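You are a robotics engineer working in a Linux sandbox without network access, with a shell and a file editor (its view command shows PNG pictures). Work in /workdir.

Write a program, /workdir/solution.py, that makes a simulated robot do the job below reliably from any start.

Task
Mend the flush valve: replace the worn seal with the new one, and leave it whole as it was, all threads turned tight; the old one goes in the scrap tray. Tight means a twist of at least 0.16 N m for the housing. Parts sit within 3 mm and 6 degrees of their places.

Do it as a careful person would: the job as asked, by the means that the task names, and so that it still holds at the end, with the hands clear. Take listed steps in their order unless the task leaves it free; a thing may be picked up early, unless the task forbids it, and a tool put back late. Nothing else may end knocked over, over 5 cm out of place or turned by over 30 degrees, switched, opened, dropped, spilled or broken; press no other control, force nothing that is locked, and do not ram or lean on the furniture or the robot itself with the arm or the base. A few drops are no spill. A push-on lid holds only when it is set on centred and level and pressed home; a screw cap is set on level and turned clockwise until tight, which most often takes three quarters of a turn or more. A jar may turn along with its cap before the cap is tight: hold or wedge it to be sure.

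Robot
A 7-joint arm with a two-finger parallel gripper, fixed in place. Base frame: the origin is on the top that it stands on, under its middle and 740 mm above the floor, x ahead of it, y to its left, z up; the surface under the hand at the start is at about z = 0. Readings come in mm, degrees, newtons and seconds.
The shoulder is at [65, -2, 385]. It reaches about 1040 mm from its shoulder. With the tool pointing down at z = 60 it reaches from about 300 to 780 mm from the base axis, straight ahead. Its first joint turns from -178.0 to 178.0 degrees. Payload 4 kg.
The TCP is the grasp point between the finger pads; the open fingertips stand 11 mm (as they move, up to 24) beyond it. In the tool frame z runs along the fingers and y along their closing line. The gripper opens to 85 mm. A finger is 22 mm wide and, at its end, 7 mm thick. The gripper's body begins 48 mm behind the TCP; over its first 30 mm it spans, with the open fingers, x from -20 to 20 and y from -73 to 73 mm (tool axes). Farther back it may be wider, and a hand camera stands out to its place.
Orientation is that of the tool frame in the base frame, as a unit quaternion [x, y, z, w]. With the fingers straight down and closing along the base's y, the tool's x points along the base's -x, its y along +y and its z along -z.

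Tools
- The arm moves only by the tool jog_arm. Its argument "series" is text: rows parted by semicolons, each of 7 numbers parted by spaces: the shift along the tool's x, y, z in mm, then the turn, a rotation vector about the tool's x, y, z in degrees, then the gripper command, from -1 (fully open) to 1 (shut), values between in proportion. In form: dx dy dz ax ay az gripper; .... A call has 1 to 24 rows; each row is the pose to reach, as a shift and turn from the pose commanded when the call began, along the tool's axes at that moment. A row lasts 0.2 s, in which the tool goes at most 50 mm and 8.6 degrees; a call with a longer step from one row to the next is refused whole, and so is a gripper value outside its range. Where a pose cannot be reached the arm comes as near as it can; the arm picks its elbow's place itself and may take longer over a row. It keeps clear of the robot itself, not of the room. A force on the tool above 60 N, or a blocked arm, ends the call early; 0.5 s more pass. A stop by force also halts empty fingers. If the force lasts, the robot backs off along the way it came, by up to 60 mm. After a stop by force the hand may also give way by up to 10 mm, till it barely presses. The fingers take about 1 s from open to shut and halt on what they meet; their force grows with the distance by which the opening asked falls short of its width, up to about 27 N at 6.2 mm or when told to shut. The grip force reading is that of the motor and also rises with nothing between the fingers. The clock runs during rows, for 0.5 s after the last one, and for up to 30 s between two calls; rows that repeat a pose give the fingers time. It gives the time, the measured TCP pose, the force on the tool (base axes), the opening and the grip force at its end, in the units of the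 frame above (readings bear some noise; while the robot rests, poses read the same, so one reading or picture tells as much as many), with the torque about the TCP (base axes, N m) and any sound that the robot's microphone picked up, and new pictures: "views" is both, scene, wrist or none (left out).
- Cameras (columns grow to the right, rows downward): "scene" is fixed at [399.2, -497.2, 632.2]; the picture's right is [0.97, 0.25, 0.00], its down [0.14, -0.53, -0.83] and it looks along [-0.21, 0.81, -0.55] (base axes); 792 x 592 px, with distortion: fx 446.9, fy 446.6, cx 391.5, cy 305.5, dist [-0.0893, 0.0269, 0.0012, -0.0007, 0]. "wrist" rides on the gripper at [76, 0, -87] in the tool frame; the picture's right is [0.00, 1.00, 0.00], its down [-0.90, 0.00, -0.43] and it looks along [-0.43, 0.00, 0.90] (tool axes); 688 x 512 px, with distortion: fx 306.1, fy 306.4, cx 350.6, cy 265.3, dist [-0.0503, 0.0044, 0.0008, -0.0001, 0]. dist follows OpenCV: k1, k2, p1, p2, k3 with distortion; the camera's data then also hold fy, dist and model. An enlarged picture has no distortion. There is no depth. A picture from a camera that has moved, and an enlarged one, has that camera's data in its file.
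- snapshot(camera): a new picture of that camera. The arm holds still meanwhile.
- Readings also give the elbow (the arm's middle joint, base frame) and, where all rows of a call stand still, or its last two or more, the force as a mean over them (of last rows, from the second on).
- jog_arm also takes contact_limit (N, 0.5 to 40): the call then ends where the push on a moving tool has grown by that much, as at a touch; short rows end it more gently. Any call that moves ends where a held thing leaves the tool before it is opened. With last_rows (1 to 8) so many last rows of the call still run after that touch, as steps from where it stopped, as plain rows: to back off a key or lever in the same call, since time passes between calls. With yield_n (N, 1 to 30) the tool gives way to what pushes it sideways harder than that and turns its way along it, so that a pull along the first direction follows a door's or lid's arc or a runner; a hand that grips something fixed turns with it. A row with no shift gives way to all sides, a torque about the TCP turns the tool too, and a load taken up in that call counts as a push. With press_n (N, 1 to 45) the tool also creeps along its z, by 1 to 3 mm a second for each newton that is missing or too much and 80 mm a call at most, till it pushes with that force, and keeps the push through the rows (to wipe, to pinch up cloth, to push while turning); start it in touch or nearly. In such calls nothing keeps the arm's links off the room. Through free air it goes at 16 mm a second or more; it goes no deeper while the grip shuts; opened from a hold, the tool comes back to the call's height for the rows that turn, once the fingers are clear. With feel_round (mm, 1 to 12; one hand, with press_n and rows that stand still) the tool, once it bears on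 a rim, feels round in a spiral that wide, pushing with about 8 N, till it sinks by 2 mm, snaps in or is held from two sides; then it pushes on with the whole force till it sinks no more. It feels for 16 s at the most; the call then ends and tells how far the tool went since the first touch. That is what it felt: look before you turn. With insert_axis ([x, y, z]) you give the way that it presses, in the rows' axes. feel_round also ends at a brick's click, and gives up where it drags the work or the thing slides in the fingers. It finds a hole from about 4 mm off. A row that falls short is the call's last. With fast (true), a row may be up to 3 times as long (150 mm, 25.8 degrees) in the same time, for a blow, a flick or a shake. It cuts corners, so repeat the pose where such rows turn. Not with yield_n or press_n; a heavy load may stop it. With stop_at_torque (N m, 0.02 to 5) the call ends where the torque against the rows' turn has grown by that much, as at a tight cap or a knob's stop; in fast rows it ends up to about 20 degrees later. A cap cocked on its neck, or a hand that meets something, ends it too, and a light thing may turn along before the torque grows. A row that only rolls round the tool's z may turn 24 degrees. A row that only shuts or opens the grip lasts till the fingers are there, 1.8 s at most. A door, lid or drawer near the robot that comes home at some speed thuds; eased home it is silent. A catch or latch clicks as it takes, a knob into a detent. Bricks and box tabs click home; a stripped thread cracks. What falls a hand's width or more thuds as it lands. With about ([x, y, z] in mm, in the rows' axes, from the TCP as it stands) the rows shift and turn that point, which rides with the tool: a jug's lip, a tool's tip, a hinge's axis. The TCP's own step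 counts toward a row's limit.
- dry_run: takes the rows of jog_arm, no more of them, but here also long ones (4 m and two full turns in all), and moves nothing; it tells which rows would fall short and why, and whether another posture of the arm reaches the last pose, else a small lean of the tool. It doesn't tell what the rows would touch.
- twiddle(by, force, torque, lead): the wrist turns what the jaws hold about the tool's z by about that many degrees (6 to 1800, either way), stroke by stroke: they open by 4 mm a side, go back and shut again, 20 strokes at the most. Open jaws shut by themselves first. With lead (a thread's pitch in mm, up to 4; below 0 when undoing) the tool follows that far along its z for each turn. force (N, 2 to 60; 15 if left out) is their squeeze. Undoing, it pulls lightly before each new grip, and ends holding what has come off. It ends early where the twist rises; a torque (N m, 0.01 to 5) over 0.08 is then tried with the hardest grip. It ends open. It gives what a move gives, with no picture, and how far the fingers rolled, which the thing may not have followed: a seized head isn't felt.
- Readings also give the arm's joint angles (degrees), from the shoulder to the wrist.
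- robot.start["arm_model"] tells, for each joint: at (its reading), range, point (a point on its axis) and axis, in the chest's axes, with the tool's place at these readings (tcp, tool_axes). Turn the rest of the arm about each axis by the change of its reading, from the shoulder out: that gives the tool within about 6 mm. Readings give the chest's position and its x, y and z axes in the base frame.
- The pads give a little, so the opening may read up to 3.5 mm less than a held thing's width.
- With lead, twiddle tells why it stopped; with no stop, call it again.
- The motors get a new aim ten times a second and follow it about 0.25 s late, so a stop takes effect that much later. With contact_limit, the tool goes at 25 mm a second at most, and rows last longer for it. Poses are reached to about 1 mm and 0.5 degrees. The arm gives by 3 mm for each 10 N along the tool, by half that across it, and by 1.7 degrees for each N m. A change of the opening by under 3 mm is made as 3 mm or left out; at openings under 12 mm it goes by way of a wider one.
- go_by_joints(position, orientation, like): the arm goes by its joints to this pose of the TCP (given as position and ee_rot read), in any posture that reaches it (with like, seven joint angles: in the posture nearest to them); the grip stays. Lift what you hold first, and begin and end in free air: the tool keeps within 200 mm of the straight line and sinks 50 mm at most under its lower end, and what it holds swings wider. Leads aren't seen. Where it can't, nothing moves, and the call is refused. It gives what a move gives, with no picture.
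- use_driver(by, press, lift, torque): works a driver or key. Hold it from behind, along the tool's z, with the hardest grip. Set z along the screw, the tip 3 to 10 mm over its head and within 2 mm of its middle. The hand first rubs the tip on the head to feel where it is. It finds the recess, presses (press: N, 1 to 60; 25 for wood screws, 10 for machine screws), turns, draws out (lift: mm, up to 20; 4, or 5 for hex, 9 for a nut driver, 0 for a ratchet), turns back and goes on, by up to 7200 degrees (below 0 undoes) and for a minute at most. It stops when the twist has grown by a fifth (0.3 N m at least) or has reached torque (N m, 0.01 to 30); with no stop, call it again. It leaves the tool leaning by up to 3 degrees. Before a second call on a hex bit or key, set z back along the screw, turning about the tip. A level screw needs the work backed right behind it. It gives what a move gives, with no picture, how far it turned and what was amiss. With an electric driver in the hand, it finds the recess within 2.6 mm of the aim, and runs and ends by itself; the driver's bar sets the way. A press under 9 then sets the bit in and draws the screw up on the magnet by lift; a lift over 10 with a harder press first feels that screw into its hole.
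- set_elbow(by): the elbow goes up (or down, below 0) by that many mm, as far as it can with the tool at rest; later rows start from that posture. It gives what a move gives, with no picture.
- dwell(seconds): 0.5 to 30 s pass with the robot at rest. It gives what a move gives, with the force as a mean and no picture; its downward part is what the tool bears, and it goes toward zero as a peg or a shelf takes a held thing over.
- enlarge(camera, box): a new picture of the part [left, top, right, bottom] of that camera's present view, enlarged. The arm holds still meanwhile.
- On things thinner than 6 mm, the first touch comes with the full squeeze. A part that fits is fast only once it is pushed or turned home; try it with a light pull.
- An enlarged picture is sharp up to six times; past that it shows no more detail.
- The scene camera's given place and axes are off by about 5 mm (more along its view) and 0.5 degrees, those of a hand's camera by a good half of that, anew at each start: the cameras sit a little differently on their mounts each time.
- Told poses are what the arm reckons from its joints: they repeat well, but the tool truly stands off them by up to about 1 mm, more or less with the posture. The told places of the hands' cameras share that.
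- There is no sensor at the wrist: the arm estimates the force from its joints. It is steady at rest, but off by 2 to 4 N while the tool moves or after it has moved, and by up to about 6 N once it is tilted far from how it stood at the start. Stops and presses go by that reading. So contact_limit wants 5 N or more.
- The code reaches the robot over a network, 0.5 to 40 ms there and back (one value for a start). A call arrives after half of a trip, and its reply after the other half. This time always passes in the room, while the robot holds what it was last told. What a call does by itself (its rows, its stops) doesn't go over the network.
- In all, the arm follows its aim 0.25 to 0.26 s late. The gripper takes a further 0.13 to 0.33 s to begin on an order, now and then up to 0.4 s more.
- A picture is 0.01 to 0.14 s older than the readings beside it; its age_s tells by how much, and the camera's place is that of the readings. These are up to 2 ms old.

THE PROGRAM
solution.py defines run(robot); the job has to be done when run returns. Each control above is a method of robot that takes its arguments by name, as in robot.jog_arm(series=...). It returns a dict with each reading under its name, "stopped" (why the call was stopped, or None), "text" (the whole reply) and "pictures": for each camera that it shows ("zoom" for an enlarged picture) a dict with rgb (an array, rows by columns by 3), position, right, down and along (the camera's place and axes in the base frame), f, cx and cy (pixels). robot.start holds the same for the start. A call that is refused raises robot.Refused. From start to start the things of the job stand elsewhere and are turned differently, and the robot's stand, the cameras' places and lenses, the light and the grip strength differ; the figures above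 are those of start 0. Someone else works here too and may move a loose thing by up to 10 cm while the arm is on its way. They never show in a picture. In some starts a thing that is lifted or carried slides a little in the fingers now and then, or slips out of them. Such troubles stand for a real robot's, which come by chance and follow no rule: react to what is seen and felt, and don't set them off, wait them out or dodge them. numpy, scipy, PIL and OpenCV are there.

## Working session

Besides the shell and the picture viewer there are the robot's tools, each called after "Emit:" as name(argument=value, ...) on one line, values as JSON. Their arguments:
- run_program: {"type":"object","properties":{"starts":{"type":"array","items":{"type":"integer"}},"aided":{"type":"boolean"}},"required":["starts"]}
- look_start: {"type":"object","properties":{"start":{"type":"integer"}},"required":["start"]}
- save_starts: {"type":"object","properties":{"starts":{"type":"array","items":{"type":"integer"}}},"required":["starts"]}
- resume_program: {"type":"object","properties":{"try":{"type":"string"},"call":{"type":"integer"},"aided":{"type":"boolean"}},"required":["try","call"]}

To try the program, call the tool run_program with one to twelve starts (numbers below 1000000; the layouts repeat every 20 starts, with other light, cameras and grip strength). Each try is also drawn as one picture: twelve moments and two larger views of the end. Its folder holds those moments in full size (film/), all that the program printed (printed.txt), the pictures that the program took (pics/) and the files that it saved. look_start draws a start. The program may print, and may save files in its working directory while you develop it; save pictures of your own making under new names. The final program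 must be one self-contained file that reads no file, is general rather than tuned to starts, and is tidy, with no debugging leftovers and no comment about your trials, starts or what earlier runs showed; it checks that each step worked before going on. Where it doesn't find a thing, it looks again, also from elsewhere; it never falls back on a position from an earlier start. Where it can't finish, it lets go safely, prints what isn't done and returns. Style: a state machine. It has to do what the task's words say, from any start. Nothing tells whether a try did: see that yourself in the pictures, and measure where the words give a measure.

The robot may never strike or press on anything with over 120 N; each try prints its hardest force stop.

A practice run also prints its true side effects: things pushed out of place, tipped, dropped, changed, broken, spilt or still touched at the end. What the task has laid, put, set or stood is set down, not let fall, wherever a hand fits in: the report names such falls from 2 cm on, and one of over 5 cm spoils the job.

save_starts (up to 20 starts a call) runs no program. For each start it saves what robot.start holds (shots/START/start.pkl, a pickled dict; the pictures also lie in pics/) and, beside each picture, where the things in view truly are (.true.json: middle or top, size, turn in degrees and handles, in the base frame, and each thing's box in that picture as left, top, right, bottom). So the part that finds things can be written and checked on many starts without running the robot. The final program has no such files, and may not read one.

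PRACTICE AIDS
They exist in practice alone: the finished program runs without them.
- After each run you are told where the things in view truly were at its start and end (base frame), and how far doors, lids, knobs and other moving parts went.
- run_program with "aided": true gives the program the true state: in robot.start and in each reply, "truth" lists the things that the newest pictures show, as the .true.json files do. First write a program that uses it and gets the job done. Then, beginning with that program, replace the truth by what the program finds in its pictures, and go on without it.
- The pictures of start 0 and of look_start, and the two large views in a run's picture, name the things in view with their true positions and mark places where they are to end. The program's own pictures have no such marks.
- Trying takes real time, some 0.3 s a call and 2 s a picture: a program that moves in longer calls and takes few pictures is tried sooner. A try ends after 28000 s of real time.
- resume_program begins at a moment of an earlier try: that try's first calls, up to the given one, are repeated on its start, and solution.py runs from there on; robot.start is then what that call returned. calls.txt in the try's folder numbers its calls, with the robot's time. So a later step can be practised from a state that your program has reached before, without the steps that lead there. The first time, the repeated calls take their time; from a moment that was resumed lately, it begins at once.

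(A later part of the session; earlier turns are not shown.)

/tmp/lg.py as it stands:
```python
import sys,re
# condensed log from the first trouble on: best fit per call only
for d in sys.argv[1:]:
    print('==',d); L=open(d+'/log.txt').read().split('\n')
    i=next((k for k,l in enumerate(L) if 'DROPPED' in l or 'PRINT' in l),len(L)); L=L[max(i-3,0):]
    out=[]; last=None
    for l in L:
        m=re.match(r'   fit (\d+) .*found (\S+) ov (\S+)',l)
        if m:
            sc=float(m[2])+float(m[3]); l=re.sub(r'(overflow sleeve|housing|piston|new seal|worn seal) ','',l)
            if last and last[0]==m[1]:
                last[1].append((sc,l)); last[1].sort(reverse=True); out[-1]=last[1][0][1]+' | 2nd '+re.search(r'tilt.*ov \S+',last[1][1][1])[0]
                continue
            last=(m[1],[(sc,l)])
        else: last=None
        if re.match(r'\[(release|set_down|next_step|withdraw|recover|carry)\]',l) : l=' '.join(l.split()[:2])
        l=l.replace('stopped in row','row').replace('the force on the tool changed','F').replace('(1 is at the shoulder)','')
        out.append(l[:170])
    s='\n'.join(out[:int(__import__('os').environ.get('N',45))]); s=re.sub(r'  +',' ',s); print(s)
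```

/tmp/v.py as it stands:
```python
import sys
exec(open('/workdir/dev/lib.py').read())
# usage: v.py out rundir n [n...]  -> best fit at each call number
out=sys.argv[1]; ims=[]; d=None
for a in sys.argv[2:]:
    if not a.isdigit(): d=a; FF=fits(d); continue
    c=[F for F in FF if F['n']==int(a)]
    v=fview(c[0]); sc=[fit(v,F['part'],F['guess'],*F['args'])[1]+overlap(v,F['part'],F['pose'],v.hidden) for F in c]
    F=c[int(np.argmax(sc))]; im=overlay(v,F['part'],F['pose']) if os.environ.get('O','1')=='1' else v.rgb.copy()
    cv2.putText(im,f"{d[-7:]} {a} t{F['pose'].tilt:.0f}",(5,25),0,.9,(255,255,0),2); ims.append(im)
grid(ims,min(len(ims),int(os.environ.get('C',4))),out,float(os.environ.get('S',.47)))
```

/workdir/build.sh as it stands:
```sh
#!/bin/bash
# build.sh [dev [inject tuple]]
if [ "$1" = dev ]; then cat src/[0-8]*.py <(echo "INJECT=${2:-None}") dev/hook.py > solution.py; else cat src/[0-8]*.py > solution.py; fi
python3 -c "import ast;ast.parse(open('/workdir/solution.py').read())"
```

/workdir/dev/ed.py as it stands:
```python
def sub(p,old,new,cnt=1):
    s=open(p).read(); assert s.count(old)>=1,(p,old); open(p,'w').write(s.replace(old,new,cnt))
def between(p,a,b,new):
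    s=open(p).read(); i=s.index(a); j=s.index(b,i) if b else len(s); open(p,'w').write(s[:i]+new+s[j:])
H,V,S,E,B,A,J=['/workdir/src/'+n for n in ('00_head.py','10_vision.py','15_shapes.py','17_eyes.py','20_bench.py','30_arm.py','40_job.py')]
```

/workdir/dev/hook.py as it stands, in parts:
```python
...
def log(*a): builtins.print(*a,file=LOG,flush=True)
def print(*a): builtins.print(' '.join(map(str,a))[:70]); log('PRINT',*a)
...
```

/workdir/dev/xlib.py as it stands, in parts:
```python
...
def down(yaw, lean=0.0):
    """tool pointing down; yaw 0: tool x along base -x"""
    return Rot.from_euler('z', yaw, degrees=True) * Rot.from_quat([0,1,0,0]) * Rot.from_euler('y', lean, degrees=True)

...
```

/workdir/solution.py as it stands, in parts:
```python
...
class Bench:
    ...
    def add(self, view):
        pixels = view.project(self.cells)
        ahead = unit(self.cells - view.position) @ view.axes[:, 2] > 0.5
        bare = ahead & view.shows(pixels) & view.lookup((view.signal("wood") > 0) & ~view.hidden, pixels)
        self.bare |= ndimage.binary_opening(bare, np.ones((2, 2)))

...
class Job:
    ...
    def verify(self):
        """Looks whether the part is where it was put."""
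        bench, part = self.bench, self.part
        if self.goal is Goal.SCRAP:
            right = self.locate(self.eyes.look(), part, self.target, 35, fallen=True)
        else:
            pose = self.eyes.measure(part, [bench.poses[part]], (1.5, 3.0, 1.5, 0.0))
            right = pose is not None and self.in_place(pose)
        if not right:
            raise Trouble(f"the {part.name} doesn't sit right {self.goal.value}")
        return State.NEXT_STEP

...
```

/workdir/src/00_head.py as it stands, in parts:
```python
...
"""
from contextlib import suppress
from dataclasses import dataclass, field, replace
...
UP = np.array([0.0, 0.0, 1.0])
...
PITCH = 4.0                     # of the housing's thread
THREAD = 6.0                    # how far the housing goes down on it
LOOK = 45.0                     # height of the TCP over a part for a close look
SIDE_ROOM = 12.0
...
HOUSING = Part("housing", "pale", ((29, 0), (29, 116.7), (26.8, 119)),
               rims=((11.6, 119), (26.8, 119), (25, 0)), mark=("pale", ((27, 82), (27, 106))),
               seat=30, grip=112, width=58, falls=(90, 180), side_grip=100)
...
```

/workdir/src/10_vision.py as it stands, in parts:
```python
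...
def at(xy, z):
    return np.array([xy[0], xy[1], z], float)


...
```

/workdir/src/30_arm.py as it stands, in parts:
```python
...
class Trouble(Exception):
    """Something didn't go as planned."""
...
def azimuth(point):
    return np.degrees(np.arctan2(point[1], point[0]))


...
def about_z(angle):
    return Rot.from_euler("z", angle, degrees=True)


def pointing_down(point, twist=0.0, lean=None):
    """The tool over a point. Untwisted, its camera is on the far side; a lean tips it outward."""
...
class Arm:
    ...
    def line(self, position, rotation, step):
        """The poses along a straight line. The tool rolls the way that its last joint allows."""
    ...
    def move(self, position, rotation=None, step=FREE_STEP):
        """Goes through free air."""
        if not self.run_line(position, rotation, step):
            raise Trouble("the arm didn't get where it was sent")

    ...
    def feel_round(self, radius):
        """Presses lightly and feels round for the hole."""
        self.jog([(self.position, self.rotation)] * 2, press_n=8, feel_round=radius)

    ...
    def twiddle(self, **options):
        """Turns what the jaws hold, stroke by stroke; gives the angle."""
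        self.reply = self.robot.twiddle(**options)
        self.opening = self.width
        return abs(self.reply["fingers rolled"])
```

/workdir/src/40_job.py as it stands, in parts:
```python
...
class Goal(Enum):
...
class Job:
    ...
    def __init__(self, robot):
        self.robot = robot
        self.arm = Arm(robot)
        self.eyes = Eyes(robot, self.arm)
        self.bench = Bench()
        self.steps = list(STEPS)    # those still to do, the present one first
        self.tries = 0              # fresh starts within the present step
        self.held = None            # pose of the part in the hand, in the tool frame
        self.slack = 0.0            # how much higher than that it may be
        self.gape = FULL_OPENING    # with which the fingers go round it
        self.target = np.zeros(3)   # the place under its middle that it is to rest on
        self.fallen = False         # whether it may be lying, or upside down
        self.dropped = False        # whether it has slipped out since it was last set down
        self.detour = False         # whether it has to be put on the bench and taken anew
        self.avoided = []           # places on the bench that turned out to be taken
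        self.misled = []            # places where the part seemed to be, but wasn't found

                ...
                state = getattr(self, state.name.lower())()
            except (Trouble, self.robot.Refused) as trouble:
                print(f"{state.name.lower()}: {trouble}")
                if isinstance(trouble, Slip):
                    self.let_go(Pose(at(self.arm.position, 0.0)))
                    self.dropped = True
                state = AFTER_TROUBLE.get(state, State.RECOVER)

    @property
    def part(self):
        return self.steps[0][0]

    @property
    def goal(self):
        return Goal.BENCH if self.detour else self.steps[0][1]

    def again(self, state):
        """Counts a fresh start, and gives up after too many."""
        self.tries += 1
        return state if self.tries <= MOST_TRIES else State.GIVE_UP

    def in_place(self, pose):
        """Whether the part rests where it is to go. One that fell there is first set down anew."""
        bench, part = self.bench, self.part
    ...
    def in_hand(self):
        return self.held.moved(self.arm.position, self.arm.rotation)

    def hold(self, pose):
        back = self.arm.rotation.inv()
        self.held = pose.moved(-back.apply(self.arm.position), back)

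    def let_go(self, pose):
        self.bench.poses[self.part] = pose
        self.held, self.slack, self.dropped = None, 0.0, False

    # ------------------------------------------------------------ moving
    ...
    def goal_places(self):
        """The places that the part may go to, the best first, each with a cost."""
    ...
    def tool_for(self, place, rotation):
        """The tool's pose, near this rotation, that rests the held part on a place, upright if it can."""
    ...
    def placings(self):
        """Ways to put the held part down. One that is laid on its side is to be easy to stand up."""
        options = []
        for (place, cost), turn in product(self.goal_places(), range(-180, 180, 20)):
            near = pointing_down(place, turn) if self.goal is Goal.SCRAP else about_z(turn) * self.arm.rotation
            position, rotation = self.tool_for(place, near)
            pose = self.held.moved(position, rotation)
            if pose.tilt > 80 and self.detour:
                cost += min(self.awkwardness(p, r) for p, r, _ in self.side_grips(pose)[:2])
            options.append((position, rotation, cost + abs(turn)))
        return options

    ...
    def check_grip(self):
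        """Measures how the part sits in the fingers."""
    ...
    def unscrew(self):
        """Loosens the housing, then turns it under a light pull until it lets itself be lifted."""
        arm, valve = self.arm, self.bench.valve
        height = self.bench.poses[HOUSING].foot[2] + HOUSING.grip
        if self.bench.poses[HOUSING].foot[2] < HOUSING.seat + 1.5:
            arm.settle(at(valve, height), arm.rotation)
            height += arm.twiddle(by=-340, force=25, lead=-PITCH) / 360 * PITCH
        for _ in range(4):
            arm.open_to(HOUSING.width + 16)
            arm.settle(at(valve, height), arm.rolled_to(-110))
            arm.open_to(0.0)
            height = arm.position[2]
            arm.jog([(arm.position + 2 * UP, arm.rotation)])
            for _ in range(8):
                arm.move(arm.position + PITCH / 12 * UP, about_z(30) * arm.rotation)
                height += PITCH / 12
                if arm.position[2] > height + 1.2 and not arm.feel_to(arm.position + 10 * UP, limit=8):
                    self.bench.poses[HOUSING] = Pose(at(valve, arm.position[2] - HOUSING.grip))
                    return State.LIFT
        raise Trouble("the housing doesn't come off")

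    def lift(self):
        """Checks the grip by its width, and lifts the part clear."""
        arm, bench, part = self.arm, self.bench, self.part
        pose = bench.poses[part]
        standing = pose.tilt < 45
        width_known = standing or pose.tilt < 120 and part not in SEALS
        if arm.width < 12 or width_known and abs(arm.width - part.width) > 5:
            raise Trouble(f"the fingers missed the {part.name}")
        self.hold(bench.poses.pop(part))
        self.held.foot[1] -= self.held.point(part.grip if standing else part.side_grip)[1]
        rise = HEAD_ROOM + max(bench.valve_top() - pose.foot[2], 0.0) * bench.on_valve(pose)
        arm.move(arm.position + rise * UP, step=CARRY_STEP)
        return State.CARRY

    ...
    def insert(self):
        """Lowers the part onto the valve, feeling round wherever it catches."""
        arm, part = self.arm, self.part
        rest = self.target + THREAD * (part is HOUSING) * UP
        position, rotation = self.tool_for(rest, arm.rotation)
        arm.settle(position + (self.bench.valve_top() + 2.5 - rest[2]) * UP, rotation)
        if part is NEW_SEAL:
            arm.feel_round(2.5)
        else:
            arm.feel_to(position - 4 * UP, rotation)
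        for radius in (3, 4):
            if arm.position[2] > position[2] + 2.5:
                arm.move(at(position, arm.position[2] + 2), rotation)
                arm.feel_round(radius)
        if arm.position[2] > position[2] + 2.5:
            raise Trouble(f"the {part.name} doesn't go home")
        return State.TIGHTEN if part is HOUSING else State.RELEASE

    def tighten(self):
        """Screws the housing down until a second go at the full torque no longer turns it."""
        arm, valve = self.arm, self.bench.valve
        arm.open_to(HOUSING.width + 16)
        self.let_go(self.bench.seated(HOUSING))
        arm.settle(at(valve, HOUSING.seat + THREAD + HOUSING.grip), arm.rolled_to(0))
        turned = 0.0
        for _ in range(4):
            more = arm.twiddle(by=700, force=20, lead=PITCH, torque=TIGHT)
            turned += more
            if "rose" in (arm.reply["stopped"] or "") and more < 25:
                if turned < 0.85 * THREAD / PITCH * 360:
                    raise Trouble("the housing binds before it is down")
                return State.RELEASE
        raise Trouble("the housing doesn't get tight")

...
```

```bash
cd /workdir; cat > /tmp/e.py <<'EOF'
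exec(open('/workdir/dev/ed.py').read())
sub(H,'''THREAD = 6.0                    # how far the housing goes down on it
''','''WINDING = 540.0                 # how far the housing turns on it
THREAD = PITCH * WINDING / 360  # and how far that takes it down
''')
sub(A,'''    @property
    def width(self):
''','''    @property
    def bearing(self):
        """The azimuth of the fingers' closing line."""
        return azimuth(self.rotation.apply([0, 1, 0]))

    @property
    def width(self):
''')
sub(J,'''        self.avoided = []  ''','''        self.spins = Counter({HOUSING: -WINDING})   # each part's turn from how it has to go on; if held, less the hand's
        self.avoided = []  ''')
sub(H,'from contextlib','from collections import Counter\nfrom contextlib')
sub(J,'''        self.bench.poses[self.part] = pose
        self.held, self.slack''','''        self.bench.poses[self.part] = pose
        self.spins[self.part] += self.arm.bearing
        self.held, self.slack''')
sub(J,'''        self.hold(bench.poses.pop(part))
''','''        self.hold(bench.poses.pop(part))
        self.spins[part] -= arm.bearing
''')
sub(J,'''            height += arm.twiddle(by=-340, force=25, lead=-PITCH) / 360 * PITCH
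''','''            turned = arm.twiddle(by=-340, force=25, lead=-PITCH)
            self.spins[HOUSING] += turned
            height += PITCH * turned / 360
''')
sub(J,'''                height += PITCH / 12
''','''                self.spins[HOUSING] += 30
                height += PITCH / 12
''')
sub(J,'''        options = []
        for (place, cost), turn in product(self.goal_places(), range(-180, 180, 20)):
            near = pointing_down(place, turn) if self.goal is Goal.SCRAP else about_z(turn) * self.arm.rotation
''','''        arm, options = self.arm, []
        spin = self.spins[self.part] + arm.bearing if self.goal is Goal.VALVE else 0.0
        for (place, cost), turn in product(self.goal_places(), range(-180, 180, 20)):
            near = pointing_down(place, turn) if self.goal is Goal.SCRAP else about_z(turn - spin) * arm.rotation
''')
sub(J,'''        """Ways to put the held part down. One that is laid on its side is to be easy to stand up."""''',
'''        """Ways to put the held part down: on the valve facing as it did, on its side easy to stand up."""''')
sub(J,'''        for radius in (3, 4):
            if arm.position[2] > position[2] + 2.5:
                arm.move(at(position, arm.position[2] + 2), rotation)
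                arm.feel_round(radius)
        if arm.position[2] > position[2] + 2.5:
            raise Trouble(f"the {part.name} doesn't go home")
''','''        for radius in (3, 4):
            if proud():
                self.check_grip()
            if proud():
                position, rotation = self.tool_for(rest, rotation)
                arm.move(at(position, arm.position[2] + 2), rotation)
                arm.feel_round(radius)
        if proud():
            raise Trouble(f"the {part.name} doesn't go home")
''')
sub(J,'''        arm, part = self.arm, self.part
        rest = self.target + THREAD * (part is HOUSING) * UP
''','''        def proud():
            return self.in_hand().foot[2] > rest[2] + 2.5

        arm, part = self.arm, self.part
        rest = self.target + THREAD * (part is HOUSING) * UP
''')
sub(J,"0.85 * THREAD / PITCH * 360","0.85 * WINDING")
EOF
python3 /tmp/e.py; ./build.sh dev; grep -n "Slip" src/*.py; N=60 python3 /tmp/lg.py runs/038_start36
```

```text
src/30_arm.py:8:class Slip(Trouble):
src/30_arm.py:74:            raise Slip("the part slipped out of the fingers")
src/40_job.py:68:                if isinstance(trouble, Slip):
src/40_job.py:278:            raise Slip(f"the {part.name} isn't in the fingers")
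== runs/038_start36
[carry] 262
 fit 265 [380.9 9.9 221.7] moved [-0.5 0.1 -0.4] tilt 0.6 az -45 found 0.97 ov 0.99
 ! 267 362.8 [450.8, 36.5, 231.7] row 5: the held thing left the tool; the commanded pose is now the measured one 0.0
PRINT carry: the part slipped out of the fingers
[recover] 267
[search] 270 t=365.6 overflow sleeve [450.7 37.1 243.7] w 85.2 j7 -13.3
 fit 272 [499.1 51.1 211.7] moved [-1.5 -4.1 1.7] tilt 2.0 az 54 found 0.13 ov 0.14 | 2nd tilt 2.5 az -76 found 0.19 ov 0.06
[approach] 275 t=373.9 overflow sleeve [510.5 41.5 430.0] w 85.2 j7 0.0
 fit 280 [320.3 42.0 15.9] moved [ 0.7 -0.9 -1.4] tilt 84.2 az 179 found 0.95 ov 0.98 | 2nd tilt 86.6 az 3 found 0.57 ov 0.89
[grasp] 280 t=378.2 overflow sleeve [323.1 43.8 130.0] w 85.2 j7 66.2
[lift] 287 t=390.2 overflow sleeve [302.1 41.6 25.9] w 37.2 j7 135.8
[carry] 288
 fit 291 [321.3 42.1 32.5] moved [ 0.6 0.4 -0.4] tilt 84.6 az -180 found 1.00 ov 0.99
 fit 295 [341.6 39.5 28.0] moved [ 0.3 -0.1 -0.1] tilt 85.4 az 121 found 1.00 ov 1.00
[set_down] 296
 ! 298 398.1 [330.1, 56.5, 26.2] row 5: F 37.2
[release] 298
[approach] 301 t=401.9 overflow sleeve [329.8 55.9 94.6] w 85.2 j7 110.3
 fit 306 [338.5 39.6 16.0] moved [ 0.2 -0.5 -1.3] tilt 84.7 az 121 found 0.99 ov 0.99 | 2nd tilt 90.4 az -59 found 0.59 ov 0.89
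[grasp] 306 t=408.1 overflow sleeve [341.0 40.6 130.8] w 85.2 j7 -15.4
[lift] 317 t=424.7 overflow sleeve [326.7 60.2 25.3] w 37.2 j7 37.8
[carry] 318
 fit 321 [338.9 39.8 58.4] moved [0.3 0.4 0.5] tilt 85.0 az 121 found 1.00 ov 0.57
 fit 325 [340.0 59.6 36.1] moved [ 0.5 -0.5 -1.0] tilt 0.6 az -3 found 1.00 ov 0.76
[set_down] 326
 ! 331 435.4 [341.9, 54.7, 49.2] row 5: F 37.2
[release] 331
[approach] 334 t=439.1 overflow sleeve [342.1 55.0 94.4] w 85.2 j7 104.9
 fit 338 [339.6 59.7 24.7] moved [ 0.2 1.1 -0.3] tilt 0.3 az -5 found 0.97 ov 0.95 | 2nd tilt 175.9 az 96 found 0.38 ov 0.75
[grasp] 338 t=443.1 overflow sleeve [339.6 59.6 115.2] w 85.2 j7 12.1
[lift] 346 t=453.4 overflow sleeve [339.4 59.1 35.3] w 37.2 j7 12.3
[carry] 347
 fit 350 [339.6 58.7 220.4] moved [-0.4 -0.4 -0.5] tilt 0.5 az 15 found 0.97 ov 0.99
 fit 353 [499.9 54.3 219.9] moved [ 0.0 0.1 -0.3] tilt 0.3 az 59 found 0.97 ov 0.98
[insert] 354 t=459.2 overflow sleeve [499.8 54.4 231.3] w 37.2 j7 17.4
 ! 359 464.9 [500.1, 54.9, 184.9] row 9: F 37.2
[release] 359
[verify] 362 t=468.7 overflow sleeve [500.5 55.3 244.2] w 84.8 j7 17.7
 fit 363 [500.4 55.0 173.8] moved [-0.2 -0.2 -0.2] tilt 0.3 az 1 found 1.00 ov 0.83
[next_step] 363
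[withdraw] 363
cpu 13.306594793999999
```

```bash
cd /workdir; cat > /tmp/e.py <<'EOF'
exec(open('/workdir/dev/ed.py').read())
sub(J,"if isinstance(trouble, Slip):","if isinstance(trouble, Slip) and self.held:")
EOF
python3 /tmp/e.py; ./build.sh dev
```

```text
(no output)
```

Emit:
run_program(starts=[44,45,46,47,48,49,50,51,52,53,54,55])

```text
start 44: the program ran to its end; ended at 381 s after 279 calls; force stops 0; side effects: none; picture: runs/039_start44/film.png
truly, at the start (base frame, mm): new seal middle [520.0, -129.0, 7.0], turned -93.0 degrees; piston middle [500.0, 5.0, 115.0], turned 0.0 degrees; overflow sleeve middle [500.0, 5.0, 174.0], turned 0.0 degrees; housing middle [500.0, 5.0, 90.0], turned 0.0 degrees; worn seal middle [500.0, 5.0, 49.0], turned 0.0 degrees; scrap top [682.0, 25.0, 4.0], turned -60.0 degrees
truly, at the end (base frame, mm): new seal middle [500.0, 5.0, 49.0], turned -93.0 degrees; piston middle [500.0, 5.0, 115.0], turned 0.0 degrees; overflow sleeve middle [500.0, 5.0, 174.0], turned -4.0 degrees; housing middle [500.0, 5.0, 90.0], turned 3.0 degrees; worn seal middle [686.0, 21.0, 11.0], turned 1.0 degrees; scrap top [683.0, 25.0, 4.0], turned -60.0 degrees; scrap tray middle [683.0, 25.0, 13.0], turned -60.0 degrees; leaflet middle [529.0, 313.0, 133.0], turned 6.0 degrees
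carry: the housing has shifted in the fingers

start 45: the program ran to its end; ended at 381 s after 283 calls; force stops 0; side effects: none; picture: runs/039_start45/film.png
truly, at the start (base frame, mm): new seal middle [642.0, -14.0, 7.0], turned -25.0 degrees; piston middle [500.0, 55.0, 115.0], turned 0.0 degrees; overflow sleeve middle [500.0, 55.0, 174.0], turned 0.0 degrees; housing middle [500.0, 55.0, 90.0], turned 0.0 degrees; scrap top [839.0, 87.0, 4.0], turned 19.0 degrees
truly, at the end (base frame, mm): piston middle [500.0, 54.0, 115.0], turned 0.0 degrees; overflow sleeve middle [500.0, 55.0, 174.0], turned 0.0 degrees; housing middle [500.0, 55.0, 90.0], turned 0.0 degrees; worn seal middle [833.0, 86.0, 11.0], turned -1.0 degrees; scrap top [840.0, 87.0, 4.0], turned 19.0 degrees; leaflet middle [740.0, 327.0, 133.0], turned 17.0 degrees

start 46: the program ran to its end; ended at 374 s after 299 calls; force stops 0; side effects: none; picture: runs/039_start46/film.png
truly, at the start (base frame, mm): new seal middle [675.0, -53.0, 7.0], turned 52.0 degrees; piston middle [550.0, 105.0, 115.0], turned 0.0 degrees; overflow sleeve middle [550.0, 105.0, 174.0], turned 0.0 degrees; housing middle [550.0, 105.0, 90.0], turned 0.0 degrees; worn seal middle [550.0, 105.0, 49.0], turned 0.0 degrees; scrap top [805.0, 7.0, 4.0], turned 167.0 degrees; leaflet middle [669.0, 290.0, 133.0], turned -6.0 degrees
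truly, at the end (base frame, mm): new seal middle [550.0, 105.0, 49.0], turned 52.0 degrees; piston middle [550.0, 105.0, 115.0], turned 0.0 degrees; overflow sleeve middle [550.0, 105.0, 174.0], turned 0.0 degrees; housing middle [550.0, 105.0, 90.0], turned -2.0 degrees; worn seal middle [817.0, 6.0, 11.0], turned -24.0 degrees; scrap top [806.0, 7.0, 4.0], turned 167.0 degrees; leaflet middle [669.0, 290.0, 133.0], turned -6.0 degrees; scrap tray middle [806.0, 7.0, 13.0], turned 167.0 degrees

start 47: the program ran to its end; ended at 378 s after 281 calls; force stops 0; side effects: none; picture: runs/039_start47/film.png
truly, at the start (base frame, mm): new seal middle [504.0, -89.0, 7.0], turned -174.0 degrees; piston middle [400.0, 5.0, 115.0], turned 0.0 degrees; overflow sleeve middle [400.0, 5.0, 174.0], turned 0.0 degrees; housing middle [400.0, 5.0, 90.0], turned 0.0 degrees; worn seal middle [400.0, 5.0, 49.0], turned 0.0 degrees; scrap top [624.0, -91.0, 4.0], turned -47.0 degrees
truly, at the end (base frame, mm): new seal middle [400.0, 5.0, 49.0], turned -176.0 degrees; piston middle [400.0, 5.0, 115.0], turned 0.0 degrees; overflow sleeve middle [400.0, 5.0, 174.0], turned 0.0 degrees; housing middle [400.0, 5.0, 90.0], turned 0.0 degrees; worn seal middle [627.0, -99.0, 11.0], turned -9.0 degrees; scrap top [625.0, -91.0, 4.0], turned -47.0 degrees; scrap tray middle [625.0, -91.0, 13.0], turned -47.0 degrees; leaflet middle [643.0, 252.0, 133.0], turned -1.0 degrees

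start 48: the program ran to its end; ended at 373 s after 278 calls; force stops 0; side effects: none; picture: runs/039_start48/film.png
truly, at the start (base frame, mm): new seal middle [697.0, 65.0, 7.0], turned 107.0 degrees; piston middle [500.0, 105.0, 115.0], turned 0.0 degrees; overflow sleeve middle [500.0, 105.0, 174.0], turned 0.0 degrees; housing middle [500.0, 105.0, 90.0], turned 0.0 degrees; worn seal middle [500.0, 105.0, 49.0], turned 0.0 degrees; scrap top [623.0, -44.0, 4.0], turned -168.0 degrees
truly, at the end (base frame, mm): new seal middle [500.0, 105.0, 49.0], turned 107.0 degrees; piston middle [500.0, 105.0, 115.0], turned 0.0 degrees; overflow sleeve middle [500.0, 106.0, 174.0], turned 2.0 degrees; housing middle [500.0, 105.0, 90.0], turned 0.0 degrees; worn seal middle [630.0, -42.0, 11.0], turned 14.0 degrees; scrap top [624.0, -44.0, 4.0], turned -168.0 degrees; leaflet middle [513.0, 339.0, 133.0], turned 15.0 degrees; scrap tray middle [624.0, -44.0, 13.0], turned -168.0 degrees

start 49: the program ran to its end; ended at 412 s after 308 calls; force stops 0; side effects: none; picture: runs/039_start49/film.png
truly, at the start (base frame, mm): new seal middle [606.0, 16.0, 7.0], turned -132.0 degrees; piston middle [500.0, 105.0, 115.0], turned 0.0 degrees; overflow sleeve middle [500.0, 105.0, 174.0], turned 0.0 degrees; housing middle [500.0, 105.0, 90.0], turned 0.0 degrees; worn seal middle [500.0, 105.0, 49.0], turned 0.0 degrees; scrap top [785.0, 16.0, 4.0], turned 129.0 degrees
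truly, at the end (base frame, mm): new seal middle [500.0, 105.0, 49.0], turned -132.0 degrees; piston middle [500.0, 105.0, 115.0], turned 0.0 degrees; overflow sleeve middle [500.0, 105.0, 174.0], turned 0.0 degrees; housing middle [500.0, 105.0, 90.0], turned 0.0 degrees; worn seal middle [796.0, 5.0, 11.0], turned 19.0 degrees; scrap top [786.0, 16.0, 4.0], turned 129.0 degrees; leaflet middle [687.0, 359.0, 133.0], turned -6.0 degrees; scrap tray middle [786.0, 16.0, 13.0], turned 129.0 degrees
lift: the fingers missed the overflow sleeve

start 50: the program ran to its end; ended at 383 s after 295 calls; force stops 0; side effects: none; picture: runs/039_start50/film.png
truly, at the start (base frame, mm): new seal middle [401.0, 475.0, 7.0], turned -26.0 degrees; piston middle [244.0, 393.0, 115.0], turned 45.0 degrees; overflow sleeve middle [244.0, 393.0, 174.0], turned 45.0 degrees; housing middle [244.0, 393.0, 90.0], turned 45.0 degrees; worn seal middle [244.0, 393.0, 49.0], turned 45.0 degrees; scrap top [421.0, 611.0, 4.0], turned 144.0 degrees
truly, at the end (base frame, mm): piston middle [244.0, 392.0, 115.0], turned 45.0 degrees; overflow sleeve middle [245.0, 393.0, 174.0], turned 44.0 degrees; housing middle [244.0, 393.0, 90.0], turned 47.0 degrees; worn seal middle [412.0, 611.0, 11.0], turned 43.0 degrees; scrap top [422.0, 612.0, 4.0], turned 144.0 degrees; leaflet middle [95.0, 640.0, 133.0], turned 31.0 degrees; scrap tray middle [422.0, 612.0, 13.0], turned 144.0 degrees

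start 51: the program ran to its end; ended at 395 s after 294 calls; force stops 0; side effects: none; picture: runs/039_start51/film.png
truly, at the start (base frame, mm): new seal middle [375.0, 318.0, 7.0], turned 105.0 degrees; piston middle [244.0, 393.0, 115.0], turned 45.0 degrees; overflow sleeve middle [244.0, 393.0, 174.0], turned 45.0 degrees; housing middle [244.0, 393.0, 90.0], turned 45.0 degrees; worn seal middle [244.0, 393.0, 49.0], turned 45.0 degrees; scrap top [570.0, 517.0, 4.0], turned 41.0 degrees
truly, at the end (base frame, mm): piston middle [243.0, 392.0, 115.0], turned 45.0 degrees; overflow sleeve middle [243.0, 392.0, 174.0], turned 45.0 degrees; housing middle [244.0, 393.0, 90.0], turned 45.0 degrees; worn seal middle [576.0, 520.0, 11.0], turned 15.0 degrees; scrap top [570.0, 517.0, 4.0], turned 41.0 degrees; leaflet middle [194.0, 640.0, 133.0], turned 26.0 degrees

start 52: the program ran to its end; ended at 377 s after 294 calls; force stops 0; side effects: none; picture: runs/039_start52/film.png
truly, at the start (base frame, mm): new seal middle [715.0, -52.0, 7.0], turned -129.0 degrees; piston middle [550.0, 55.0, 115.0], turned 0.0 degrees; overflow sleeve middle [550.0, 55.0, 174.0], turned 0.0 degrees; housing middle [550.0, 55.0, 90.0], turned 0.0 degrees; worn seal middle [550.0, 55.0, 49.0], turned 0.0 degrees; scrap top [865.0, 57.0, 4.0], turned -22.0 degrees
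truly, at the end (base frame, mm): new seal middle [550.0, 55.0, 49.0], turned -129.0 degrees; piston middle [549.0, 54.0, 115.0], turned 0.0 degrees; overflow sleeve middle [550.0, 54.0, 174.0], turned 0.0 degrees; housing middle [550.0, 55.0, 90.0], turned 2.0 degrees; worn seal middle [867.0, 57.0, 11.0], turned 13.0 degrees; scrap top [866.0, 58.0, 4.0], turned -22.0 degrees; leaflet middle [586.0, 359.0, 133.0], turned 11.0 degrees; scrap tray middle [866.0, 58.0, 13.0], turned -22.0 degrees

start 53: the program ran to its end; ended at 372 s after 279 calls; force stops 0; side effects: none; picture: runs/039_start53/film.png
truly, at the start (base frame, mm): new seal middle [439.0, -30.0, 7.0], turned -53.0 degrees; piston middle [450.0, 105.0, 115.0], turned 0.0 degrees; overflow sleeve middle [450.0, 105.0, 174.0], turned 0.0 degrees; housing middle [450.0, 105.0, 90.0], turned 0.0 degrees; worn seal middle [450.0, 105.0, 49.0], turned 0.0 degrees; scrap top [670.0, 80.0, 4.0], turned -95.0 degrees
truly, at the end (base frame, mm): new seal middle [450.0, 105.0, 49.0], turned -35.0 degrees; piston middle [449.0, 105.0, 115.0], turned 0.0 degrees; overflow sleeve middle [450.0, 105.0, 174.0], turned 0.0 degrees; housing middle [450.0, 105.0, 90.0], turned 2.0 degrees; worn seal middle [673.0, 88.0, 11.0], turned 7.0 degrees; scrap top [671.0, 80.0, 4.0], turned -95.0 degrees; scrap tray middle [671.0, 80.0, 13.0], turned -95.0 degrees; leaflet middle [662.0, 377.0, 133.0], turned -10.0 degrees

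start 54: the program ran to its end; ended at 376 s after 277 calls; force stops 0; side effects: none; picture: runs/039_start54/film.png
truly, at the start (base frame, mm): new seal middle [720.0, 92.0, 7.0], turned 126.0 degrees; piston middle [500.0, 105.0, 115.0], turned 0.0 degrees; overflow sleeve middle [500.0, 105.0, 174.0], turned 0.0 degrees; housing middle [500.0, 105.0, 90.0], turned 0.0 degrees; worn seal middle [500.0, 105.0, 49.0], turned 0.0 degrees; scrap top [847.0, 34.0, 4.0], turned 61.0 degrees
truly, at the end (base frame, mm): new seal middle [500.0, 104.0, 49.0], turned 127.0 degrees; piston middle [500.0, 105.0, 115.0], turned 0.0 degrees; overflow sleeve middle [500.0, 105.0, 174.0], turned 0.0 degrees; housing middle [500.0, 105.0, 90.0], turned 0.0 degrees; worn seal middle [849.0, 39.0, 11.0], turned 171.0 degrees; scrap top [847.0, 34.0, 4.0], turned 61.0 degrees; leaflet middle [603.0, 386.0, 133.0], turned -2.0 degrees

start 55: the program ran to its end; ended at 368 s after 277 calls; force stops 0; side effects: none; picture: runs/039_start55/film.png
truly, at the start (base frame, mm): new seal middle [722.0, 16.0, 7.0], turned -63.0 degrees; piston middle [550.0, 5.0, 115.0], turned 0.0 degrees; overflow sleeve middle [550.0, 5.0, 174.0], turned 0.0 degrees; housing middle [550.0, 5.0, 90.0], turned 0.0 degrees; worn seal middle [550.0, 5.0, 49.0], turned 0.0 degrees; scrap top [761.0, -117.0, 4.0], turned -30.0 degrees
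truly, at the end (base frame, mm): new seal middle [549.0, 5.0, 49.0], turned -63.0 degrees; piston middle [550.0, 4.0, 115.0], turned 0.0 degrees; overflow sleeve middle [550.0, 5.0, 174.0], turned 1.0 degrees; housing middle [550.0, 5.0, 90.0], turned 1.0 degrees; worn seal middle [764.0, -120.0, 11.0], turned -49.0 degrees; scrap top [762.0, -117.0, 4.0], turned -30.0 degrees; scrap tray middle [762.0, -117.0, 13.0], turned -30.0 degrees; leaflet middle [691.0, 300.0, 133.0], turned -3.0 degrees
```

```bash
cd /workdir; grep -B7 -A16 "missed" runs/039_start49/log.txt | cut -c1-170;  grep -B7 -A12 "missed" runs/038_start33/log.txt | cut -c1-170; for s in 45 50 51; do grep -A1 "^\[verify\].*new seal" runs/039_start$s/log.txt | tail -1| cut -c1-150; done
```

```text
[verify] 252 t=350.6 housing [498.3 102.9 229.2] w 85.2 j7 -113.6
   fit 253 housing [500.5 104.9  89.8] moved [0.4 0.6 0.3] tilt 1.0 az -117 found 0.54 ov 0.65
[next_step] 253 t=350.6 housing [498.3 102.9 229.2] w 85.2 j7 -113.6
[approach] 253 t=350.6 overflow sleeve [498.3 102.9 229.2] w 85.2 j7 -113.6
   fit 258 overflow sleeve [370.3 100.4  24.8] moved [-0.2  0.4 -0.2] tilt 0.2 az 43 found 0.97 ov 0.98
[grasp] 258 t=356.5 overflow sleeve [369.7 100.8  94.3] w 85.2 j7 6.4
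[lift] 267 t=365.9 overflow sleeve [370.1 100.0  35.7] w 0.0 j7 5.8
PRINT lift: the fingers missed the overflow sleeve
[recover] 267 t=365.9 overflow sleeve [370.1 100.0  35.7] w 0.0 j7 5.8
[search] 271 t=371.6 overflow sleeve [370.4 101.3 244.1] w 85.2 j7 9.0
   fit 273 overflow sleeve [498.8 100.8 177.3] moved [-1.3 -3.5  3.3] tilt 2.0 az 175 found 0.15 ov 0.00
   fit 273 overflow sleeve [501.4 101.8 185.2] moved [ 1.3 -2.4 -0.8] tilt 2.5 az 139 found 0.14 ov 0.00
   fit 273 overflow sleeve [500.3 108.7 194.3] moved [ 0.2  4.4 -3.7] tilt 0.9 az -88 found 0.12 ov 0.02
   fit 273 overflow sleeve [499.6 104.5 211.6] moved [-0.5  0.3  1.6] tilt 3.6 az 24 found 0.10 ov 0.11
[approach] 276 t=380.8 overflow sleeve [428.6 115.6 429.9] w 85.2 j7 -2.8
   fit 281 overflow sleeve [317.6  36.3  24.5] moved [ 0.0 -1.7 -0.5] tilt 0.3 az 97 found 0.97 ov 0.95
   fit 281 overflow sleeve [317.3  32.3  24.4] moved [-0.3  0.8 -0.6] tilt 179.8 az 94 found 0.27 ov 0.80
   fit 281 overflow sleeve [319.1  34.3  15.9] moved [ 1.5  1.1 -0.8] tilt 88.9 az -105 found 0.27 ov 0.67
   fit 281 overflow sleeve [315.1  34.6  16.1] moved [ 1.6  0.7 -0.6] tilt 88.1 az -78 found 0.21 ov 0.65
   fit 281 overflow sleeve [308.8  20.8  18.6] moved [-2.3 -2.6  1.2] tilt 86.4 az 60 found 0.21 ov 0.56
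   fit 281 overflow sleeve [325.4  22.1  17.4] moved [ 1.3 -1.3  0.1] tilt 85.9 az 124 found 0.29 ov 0.58
   fit 281 overflow sleeve [319.0  11.6  19.7] moved [ 1.4 -5.3  2.4] tilt 84.8 az 94 found 0.29 ov 0.52
   fit 281 overflow sleeve [309.0  27.3  17.7] moved [1.1 2.2 0.4] tilt 81.9 az 25 found 0.31 ov 0.57
   fit 281 overflow sleeve [324.7  33.3  17.2] moved [0.6 0.1 0.5] tilt 88.8 az -133 found 0.25 ov 0.55
[verify] 274 t=374.2 housing [451.7 106.9 228.8] w 85.2 j7 -111.8
   fit 275 housing [450.3 105.8  89.9] moved [0.0 0.6 0.4] tilt 0.7 az -107 found 0.54 ov 0.65
[next_step] 275 t=374.2 housing [451.7 106.9 228.8] w 85.2 j7 -111.8
[approach] 275 t=374.2 overflow sleeve [451.7 106.9 228.8] w 85.2 j7 -111.8
   fit 280 overflow sleeve [321.3 120.3  24.8] moved [ 0.2  0.2 -0.2] tilt 0.2 az -1 found 0.98 ov 0.99
[grasp] 280 t=379.8 overflow sleeve [320.5 119.3  95.1] w 85.2 j7 -0.1
[lift] 289 t=389.0 overflow sleeve [321.3 119.9  35.5] w 0.0 j7 -0.1
PRINT lift: the fingers missed the overflow sleeve
[recover] 289 t=389.0 overflow sleeve [321.3 119.9  35.5] w 0.0 j7 -0.1
[search] 293 t=394.7 overflow sleeve [320.3 119.5 244.2] w 84.8 j7 -2.7
   fit 295 overflow sleeve [447.7 106.1 177.2] moved [-2.6  0.9  3.2] tilt 1.3 az 104 found 0.11 ov 0.00
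   fit 295 overflow sleeve [451.7 101.3 185.2] moved [ 1.4 -3.8 -0.8] tilt 1.8 az 152 found 0.12 ov 0.00
   fit 295 overflow sleeve [450.3 107.0 198.3] moved [0.0 1.8 0.3] tilt 3.3 az -84 found 0.05 ov 0.00
   fit 295 overflow sleeve [449.0 107.0 212.7] moved [-1.3  1.8  2.7] tilt 1.7 az -27 found 0.10 ov 0.06
[approach] 298 t=403.4 overflow sleeve [378.2 141.1 429.9] w 84.8 j7 -6.2
   fit 303 overflow sleeve [229.9 116.7  24.1] moved [ 0.7 -0.3 -0.9] tilt 0.3 az 100 found 0.98 ov 0.99
   fit 303 overflow sleeve [228.7 104.3   9.5] moved [-0.6 -3.0 -7.8] tilt 86.4 az -90 found 0.37 ov 0.79
   fit 303 overflow sleeve [230.1 112.1  21.3] moved [ 0.9  3.2 -3.7] tilt 176.2 az -76 found 0.30 ov 0.80
   fit 303 overflow sleeve [228.3  99.1  12.4] moved [ 2.3  1.6 -4.2] tilt 82.5 az 74 found 0.22 ov 0.71
   fit 303 overflow sleeve [230.0  95.6  10.6] moved [-2.5  3.0 -6.1] tilt 77.3 az 102 found 0.22 ov 0.69
   fit 182 new seal [499.5  54.7  47.9] moved [-0.7 -0.4 -0.6] tilt 0.1 az 124 found 0.82 ov 0.90
   fit 194 new seal [243.6 392.1  48.4] moved [-0.2 -0.9 -0.1] tilt 0.3 az 67 found 0.82 ov 0.90
   fit 193 new seal [244.3 392.3  48.6] moved [ 0.6 -0.3  0.1] tilt 0.3 az -6 found 0.83 ov 0.89
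```

```bash
cd /workdir; cat > /tmp/st.py <<'EOF'
import sys,re,glob,collections
import numpy as np
D=collections.defaultdict(list)
for d in sorted(sum((glob.glob(a) for a in sys.argv[1:]),[])):
    st='';seen=collections.Counter(); best={}
    for l in open(d+'/log.txt'):
        if l.startswith('PRINT'): break
        m=re.match(r'\[(\w+)\]',l)
        if m:
            st=m[1]
            if st=='next_step': seen['step']+=1
        m=re.match(r'   fit (\d+) ([a-z ]+) \[.*moved \[(.*)\] tilt (\S+) .*found (\S+) ov (\S+)',l)
        if m: D[(seen['step'],st,m[2])].append((float(m[5]),float(m[6]),float(m[4]),np.linalg.norm([float(x) for x in m[3].split()]),d.split('start')[1]))
for k,v in sorted(D.items()):
    a=np.array([x[:4] for x in v]); print(k,len(v),'found min %.2f (%s) med %.2f | ov min %.2f (%s) med %.2f | tilt max %.1f | moved max %.1f'%(a[:,0].min(),v[a[:,0].argmin()][4],np.median(a[:,0]),a[:,1].min(),v[a[:,1].argmin()][4],np.median(a[:,1]),a[:,2].max(),a[:,3].max()))
EOF
python3 /tmp/st.py 'runs/03[6789]_*'
```

```text
(0, 'calibrate', 'overflow sleeve') 136 found min 0.93 (41) med 1.00 | ov min 0.70 (8) med 0.82 | tilt max 0.2 | moved max 7.5
(0, 'carry', 'overflow sleeve') 69 found min 0.93 (46) med 0.97 | ov min 0.93 (45) med 0.98 | tilt max 0.8 | moved max 2.3
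(0, 'verify', 'overflow sleeve') 34 found min 0.97 (19) med 0.99 | ov min 0.95 (45) med 0.98 | tilt max 0.6 | moved max 1.6
(1, 'carry', 'housing') 66 found min 0.49 (44) med 0.94 | ov min 0.64 (55) med 0.78 | tilt max 1.5 | moved max 6.9
(1, 'verify', 'housing') 32 found min 0.89 (51) med 0.93 | ov min 0.71 (19) med 0.88 | tilt max 0.6 | moved max 1.1
(2, 'carry', 'piston') 64 found min 0.71 (53) med 0.92 | ov min 0.69 (17) med 0.78 | tilt max 1.1 | moved max 3.3
(2, 'verify', 'piston') 32 found min 0.93 (19) med 0.97 | ov min 0.80 (0) med 0.82 | tilt max 0.5 | moved max 2.1
(4, 'approach', 'new seal') 32 found min 0.94 (54) med 0.98 | ov min 0.98 (0) med 0.98 | tilt max 0.3 | moved max 2.0
(4, 'carry', 'new seal') 64 found min 0.59 (43) med 0.99 | ov min 0.84 (43) med 0.98 | tilt max 1.4 | moved max 2.0
(4, 'verify', 'new seal') 31 found min 0.79 (41) med 0.83 | ov min 0.89 (11) med 0.89 | tilt max 0.8 | moved max 1.3
(5, 'approach', 'piston') 31 found min 0.94 (11) med 0.97 | ov min 0.79 (45) med 0.82 | tilt max 0.5 | moved max 5.2
(5, 'carry', 'piston') 57 found min 0.84 (53) med 0.93 | ov min 0.69 (17) med 0.76 | tilt max 1.1 | moved max 1.8
(5, 'verify', 'piston') 25 found min 0.93 (6) med 0.99 | ov min 0.81 (6) med 0.84 | tilt max 1.1 | moved max 1.8
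(6, 'approach', 'housing') 25 found min 0.88 (46) med 0.91 | ov min 0.71 (36) med 0.89 | tilt max 0.5 | moved max 3.9
(6, 'carry', 'housing') 49 found min 0.41 (17) med 0.97 | ov min 0.64 (17) med 0.78 | tilt max 1.0 | moved max 2.0
(6, 'verify', 'housing') 24 found min 0.47 (41) med 0.56 | ov min 0.55 (46) med 0.65 | tilt max 1.4 | moved max 1.1
(7, 'approach', 'overflow sleeve') 24 found min 0.96 (52) med 0.98 | ov min 0.97 (42) med 0.98 | tilt max 0.4 | moved max 1.8
(7, 'carry', 'overflow sleeve') 42 found min 0.92 (42) med 0.96 | ov min 0.95 (48) med 0.98 | tilt max 0.7 | moved max 1.2
(7, 'verify', 'overflow sleeve') 19 found min 0.96 (48) med 1.00 | ov min 0.79 (40) med 0.82 | tilt max 0.5 | moved max 0.8
```

```bash
cd /workdir; a=""; for r in 038_start41 039_start46 039_start49; do n=$(grep -A1 "^\[verify\].*housing" runs/$r/log.txt | tail -1 | awk '{print $2}'); a="$a runs/$r $n"; done; C=3 S=0.62 python3 /tmp/v.py pics/a.png $a
```

```text
(no output)
```

View /workdir/pics/a.png

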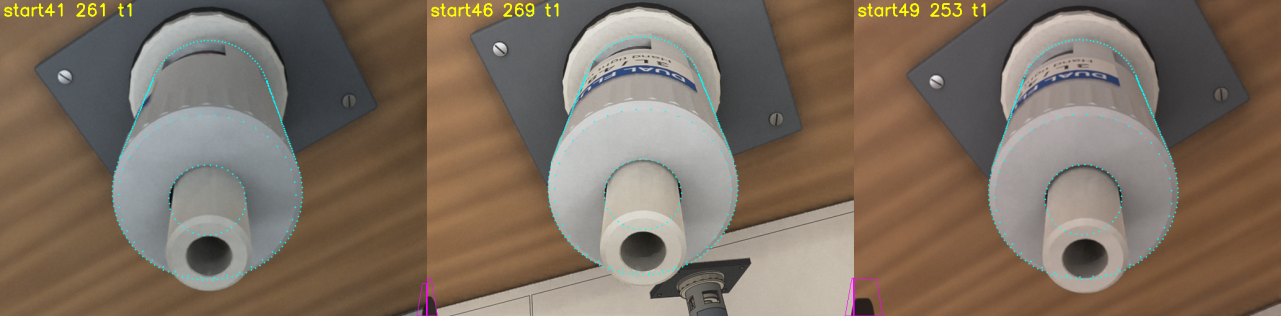

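```bash
cd /workdir; cat > /tmp/e.py <<'EOF'
exec(open('/workdir/dev/ed.py').read())
sub(J,"[bench.poses[part]], (1.5, 3.0, 1.5, 0.0))","[bench.poses[part]], (1.5, 3.0, 1.5, 0.0), 0.3)")
EOF
python3 /tmp/e.py; ./build.sh; awk 'length>115{print FILENAME":"FNR": "length}' src/*; cat > /tmp/unused.py <<'EOF'
import ast,re,collections
s=open('/workdir/solution.py').read(); t=ast.parse(s)
names=set()
for n in ast.walk(t):
    if isinstance(n,(ast.FunctionDef,ast.ClassDef)): names.add(n.name)
    elif isinstance(n,ast.Name) and isinstance(n.ctx,ast.Store): names.add(n.id)
    elif isinstance(n,ast.Attribute) and isinstance(n.ctx,ast.Store): names.add(n.attr)
    elif isinstance(n,ast.alias): names.add(n.asname or n.name)
    elif isinstance(n,ast.arg): names.add(n.arg)
print([n for n in names if len(re.findall(r'\b'+n+r'\b',s))<2])
for f in ast.walk(t):
    if isinstance(f,ast.FunctionDef):
        st={n.id for n in ast.walk(f) if isinstance(n,ast.Name) and isinstance(n.ctx,ast.Store)}|{a.arg for a in f.args.args}
        ld={n.id for n in ast.walk(f) if isinstance(n,ast.Name) and isinstance(n.ctx,ast.Load)}
        u=st-ld-{'_','self'}
        if u: print(f.name,u)
EOF
python3 /tmp/unused.py; wc solution.py
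```

```text
src/00_head.py:100: 120
src/15_shapes.py:196: 116
src/30_arm.py:87: 117
src/40_job.py:57: 121
src/40_job.py:95: 118
src/40_job.py:237: 116
['verify', 'lift', 'give_up', 'recover', 'tighten', 'withdraw', 'find_valve', 'unscrew', 'next_step', 'approach', 'grasp', 'carry', 'release', 'insert', 'on_level', 'set_down']
 1382  8107 69103 solution.py
```

```bash
cd /workdir; grep -h SOUND runs/03[6789]_*/log.txt | sed 's/SOUND [0-9]*//' | sort | uniq -c | sort -rn | head; ls pics | head -80 | tr '\n' ' '; ls runs | head -20 | tr '\n' ' '
```

```text
a.png b.png c.png d.png e.png f.png m.png scenes_0.png scenes_12.png scenes_16.png scenes_4.png scenes_8.png 002_start0 003_start0 004_start0 005_start0 006_start0 007_start0 008_start0 009_start0 010_start0 011_start0 012_start0 013_start0 014_start0 015_start1 015_start2 016_start10 016_start11 016_start3 016_start4 016_start5 
```

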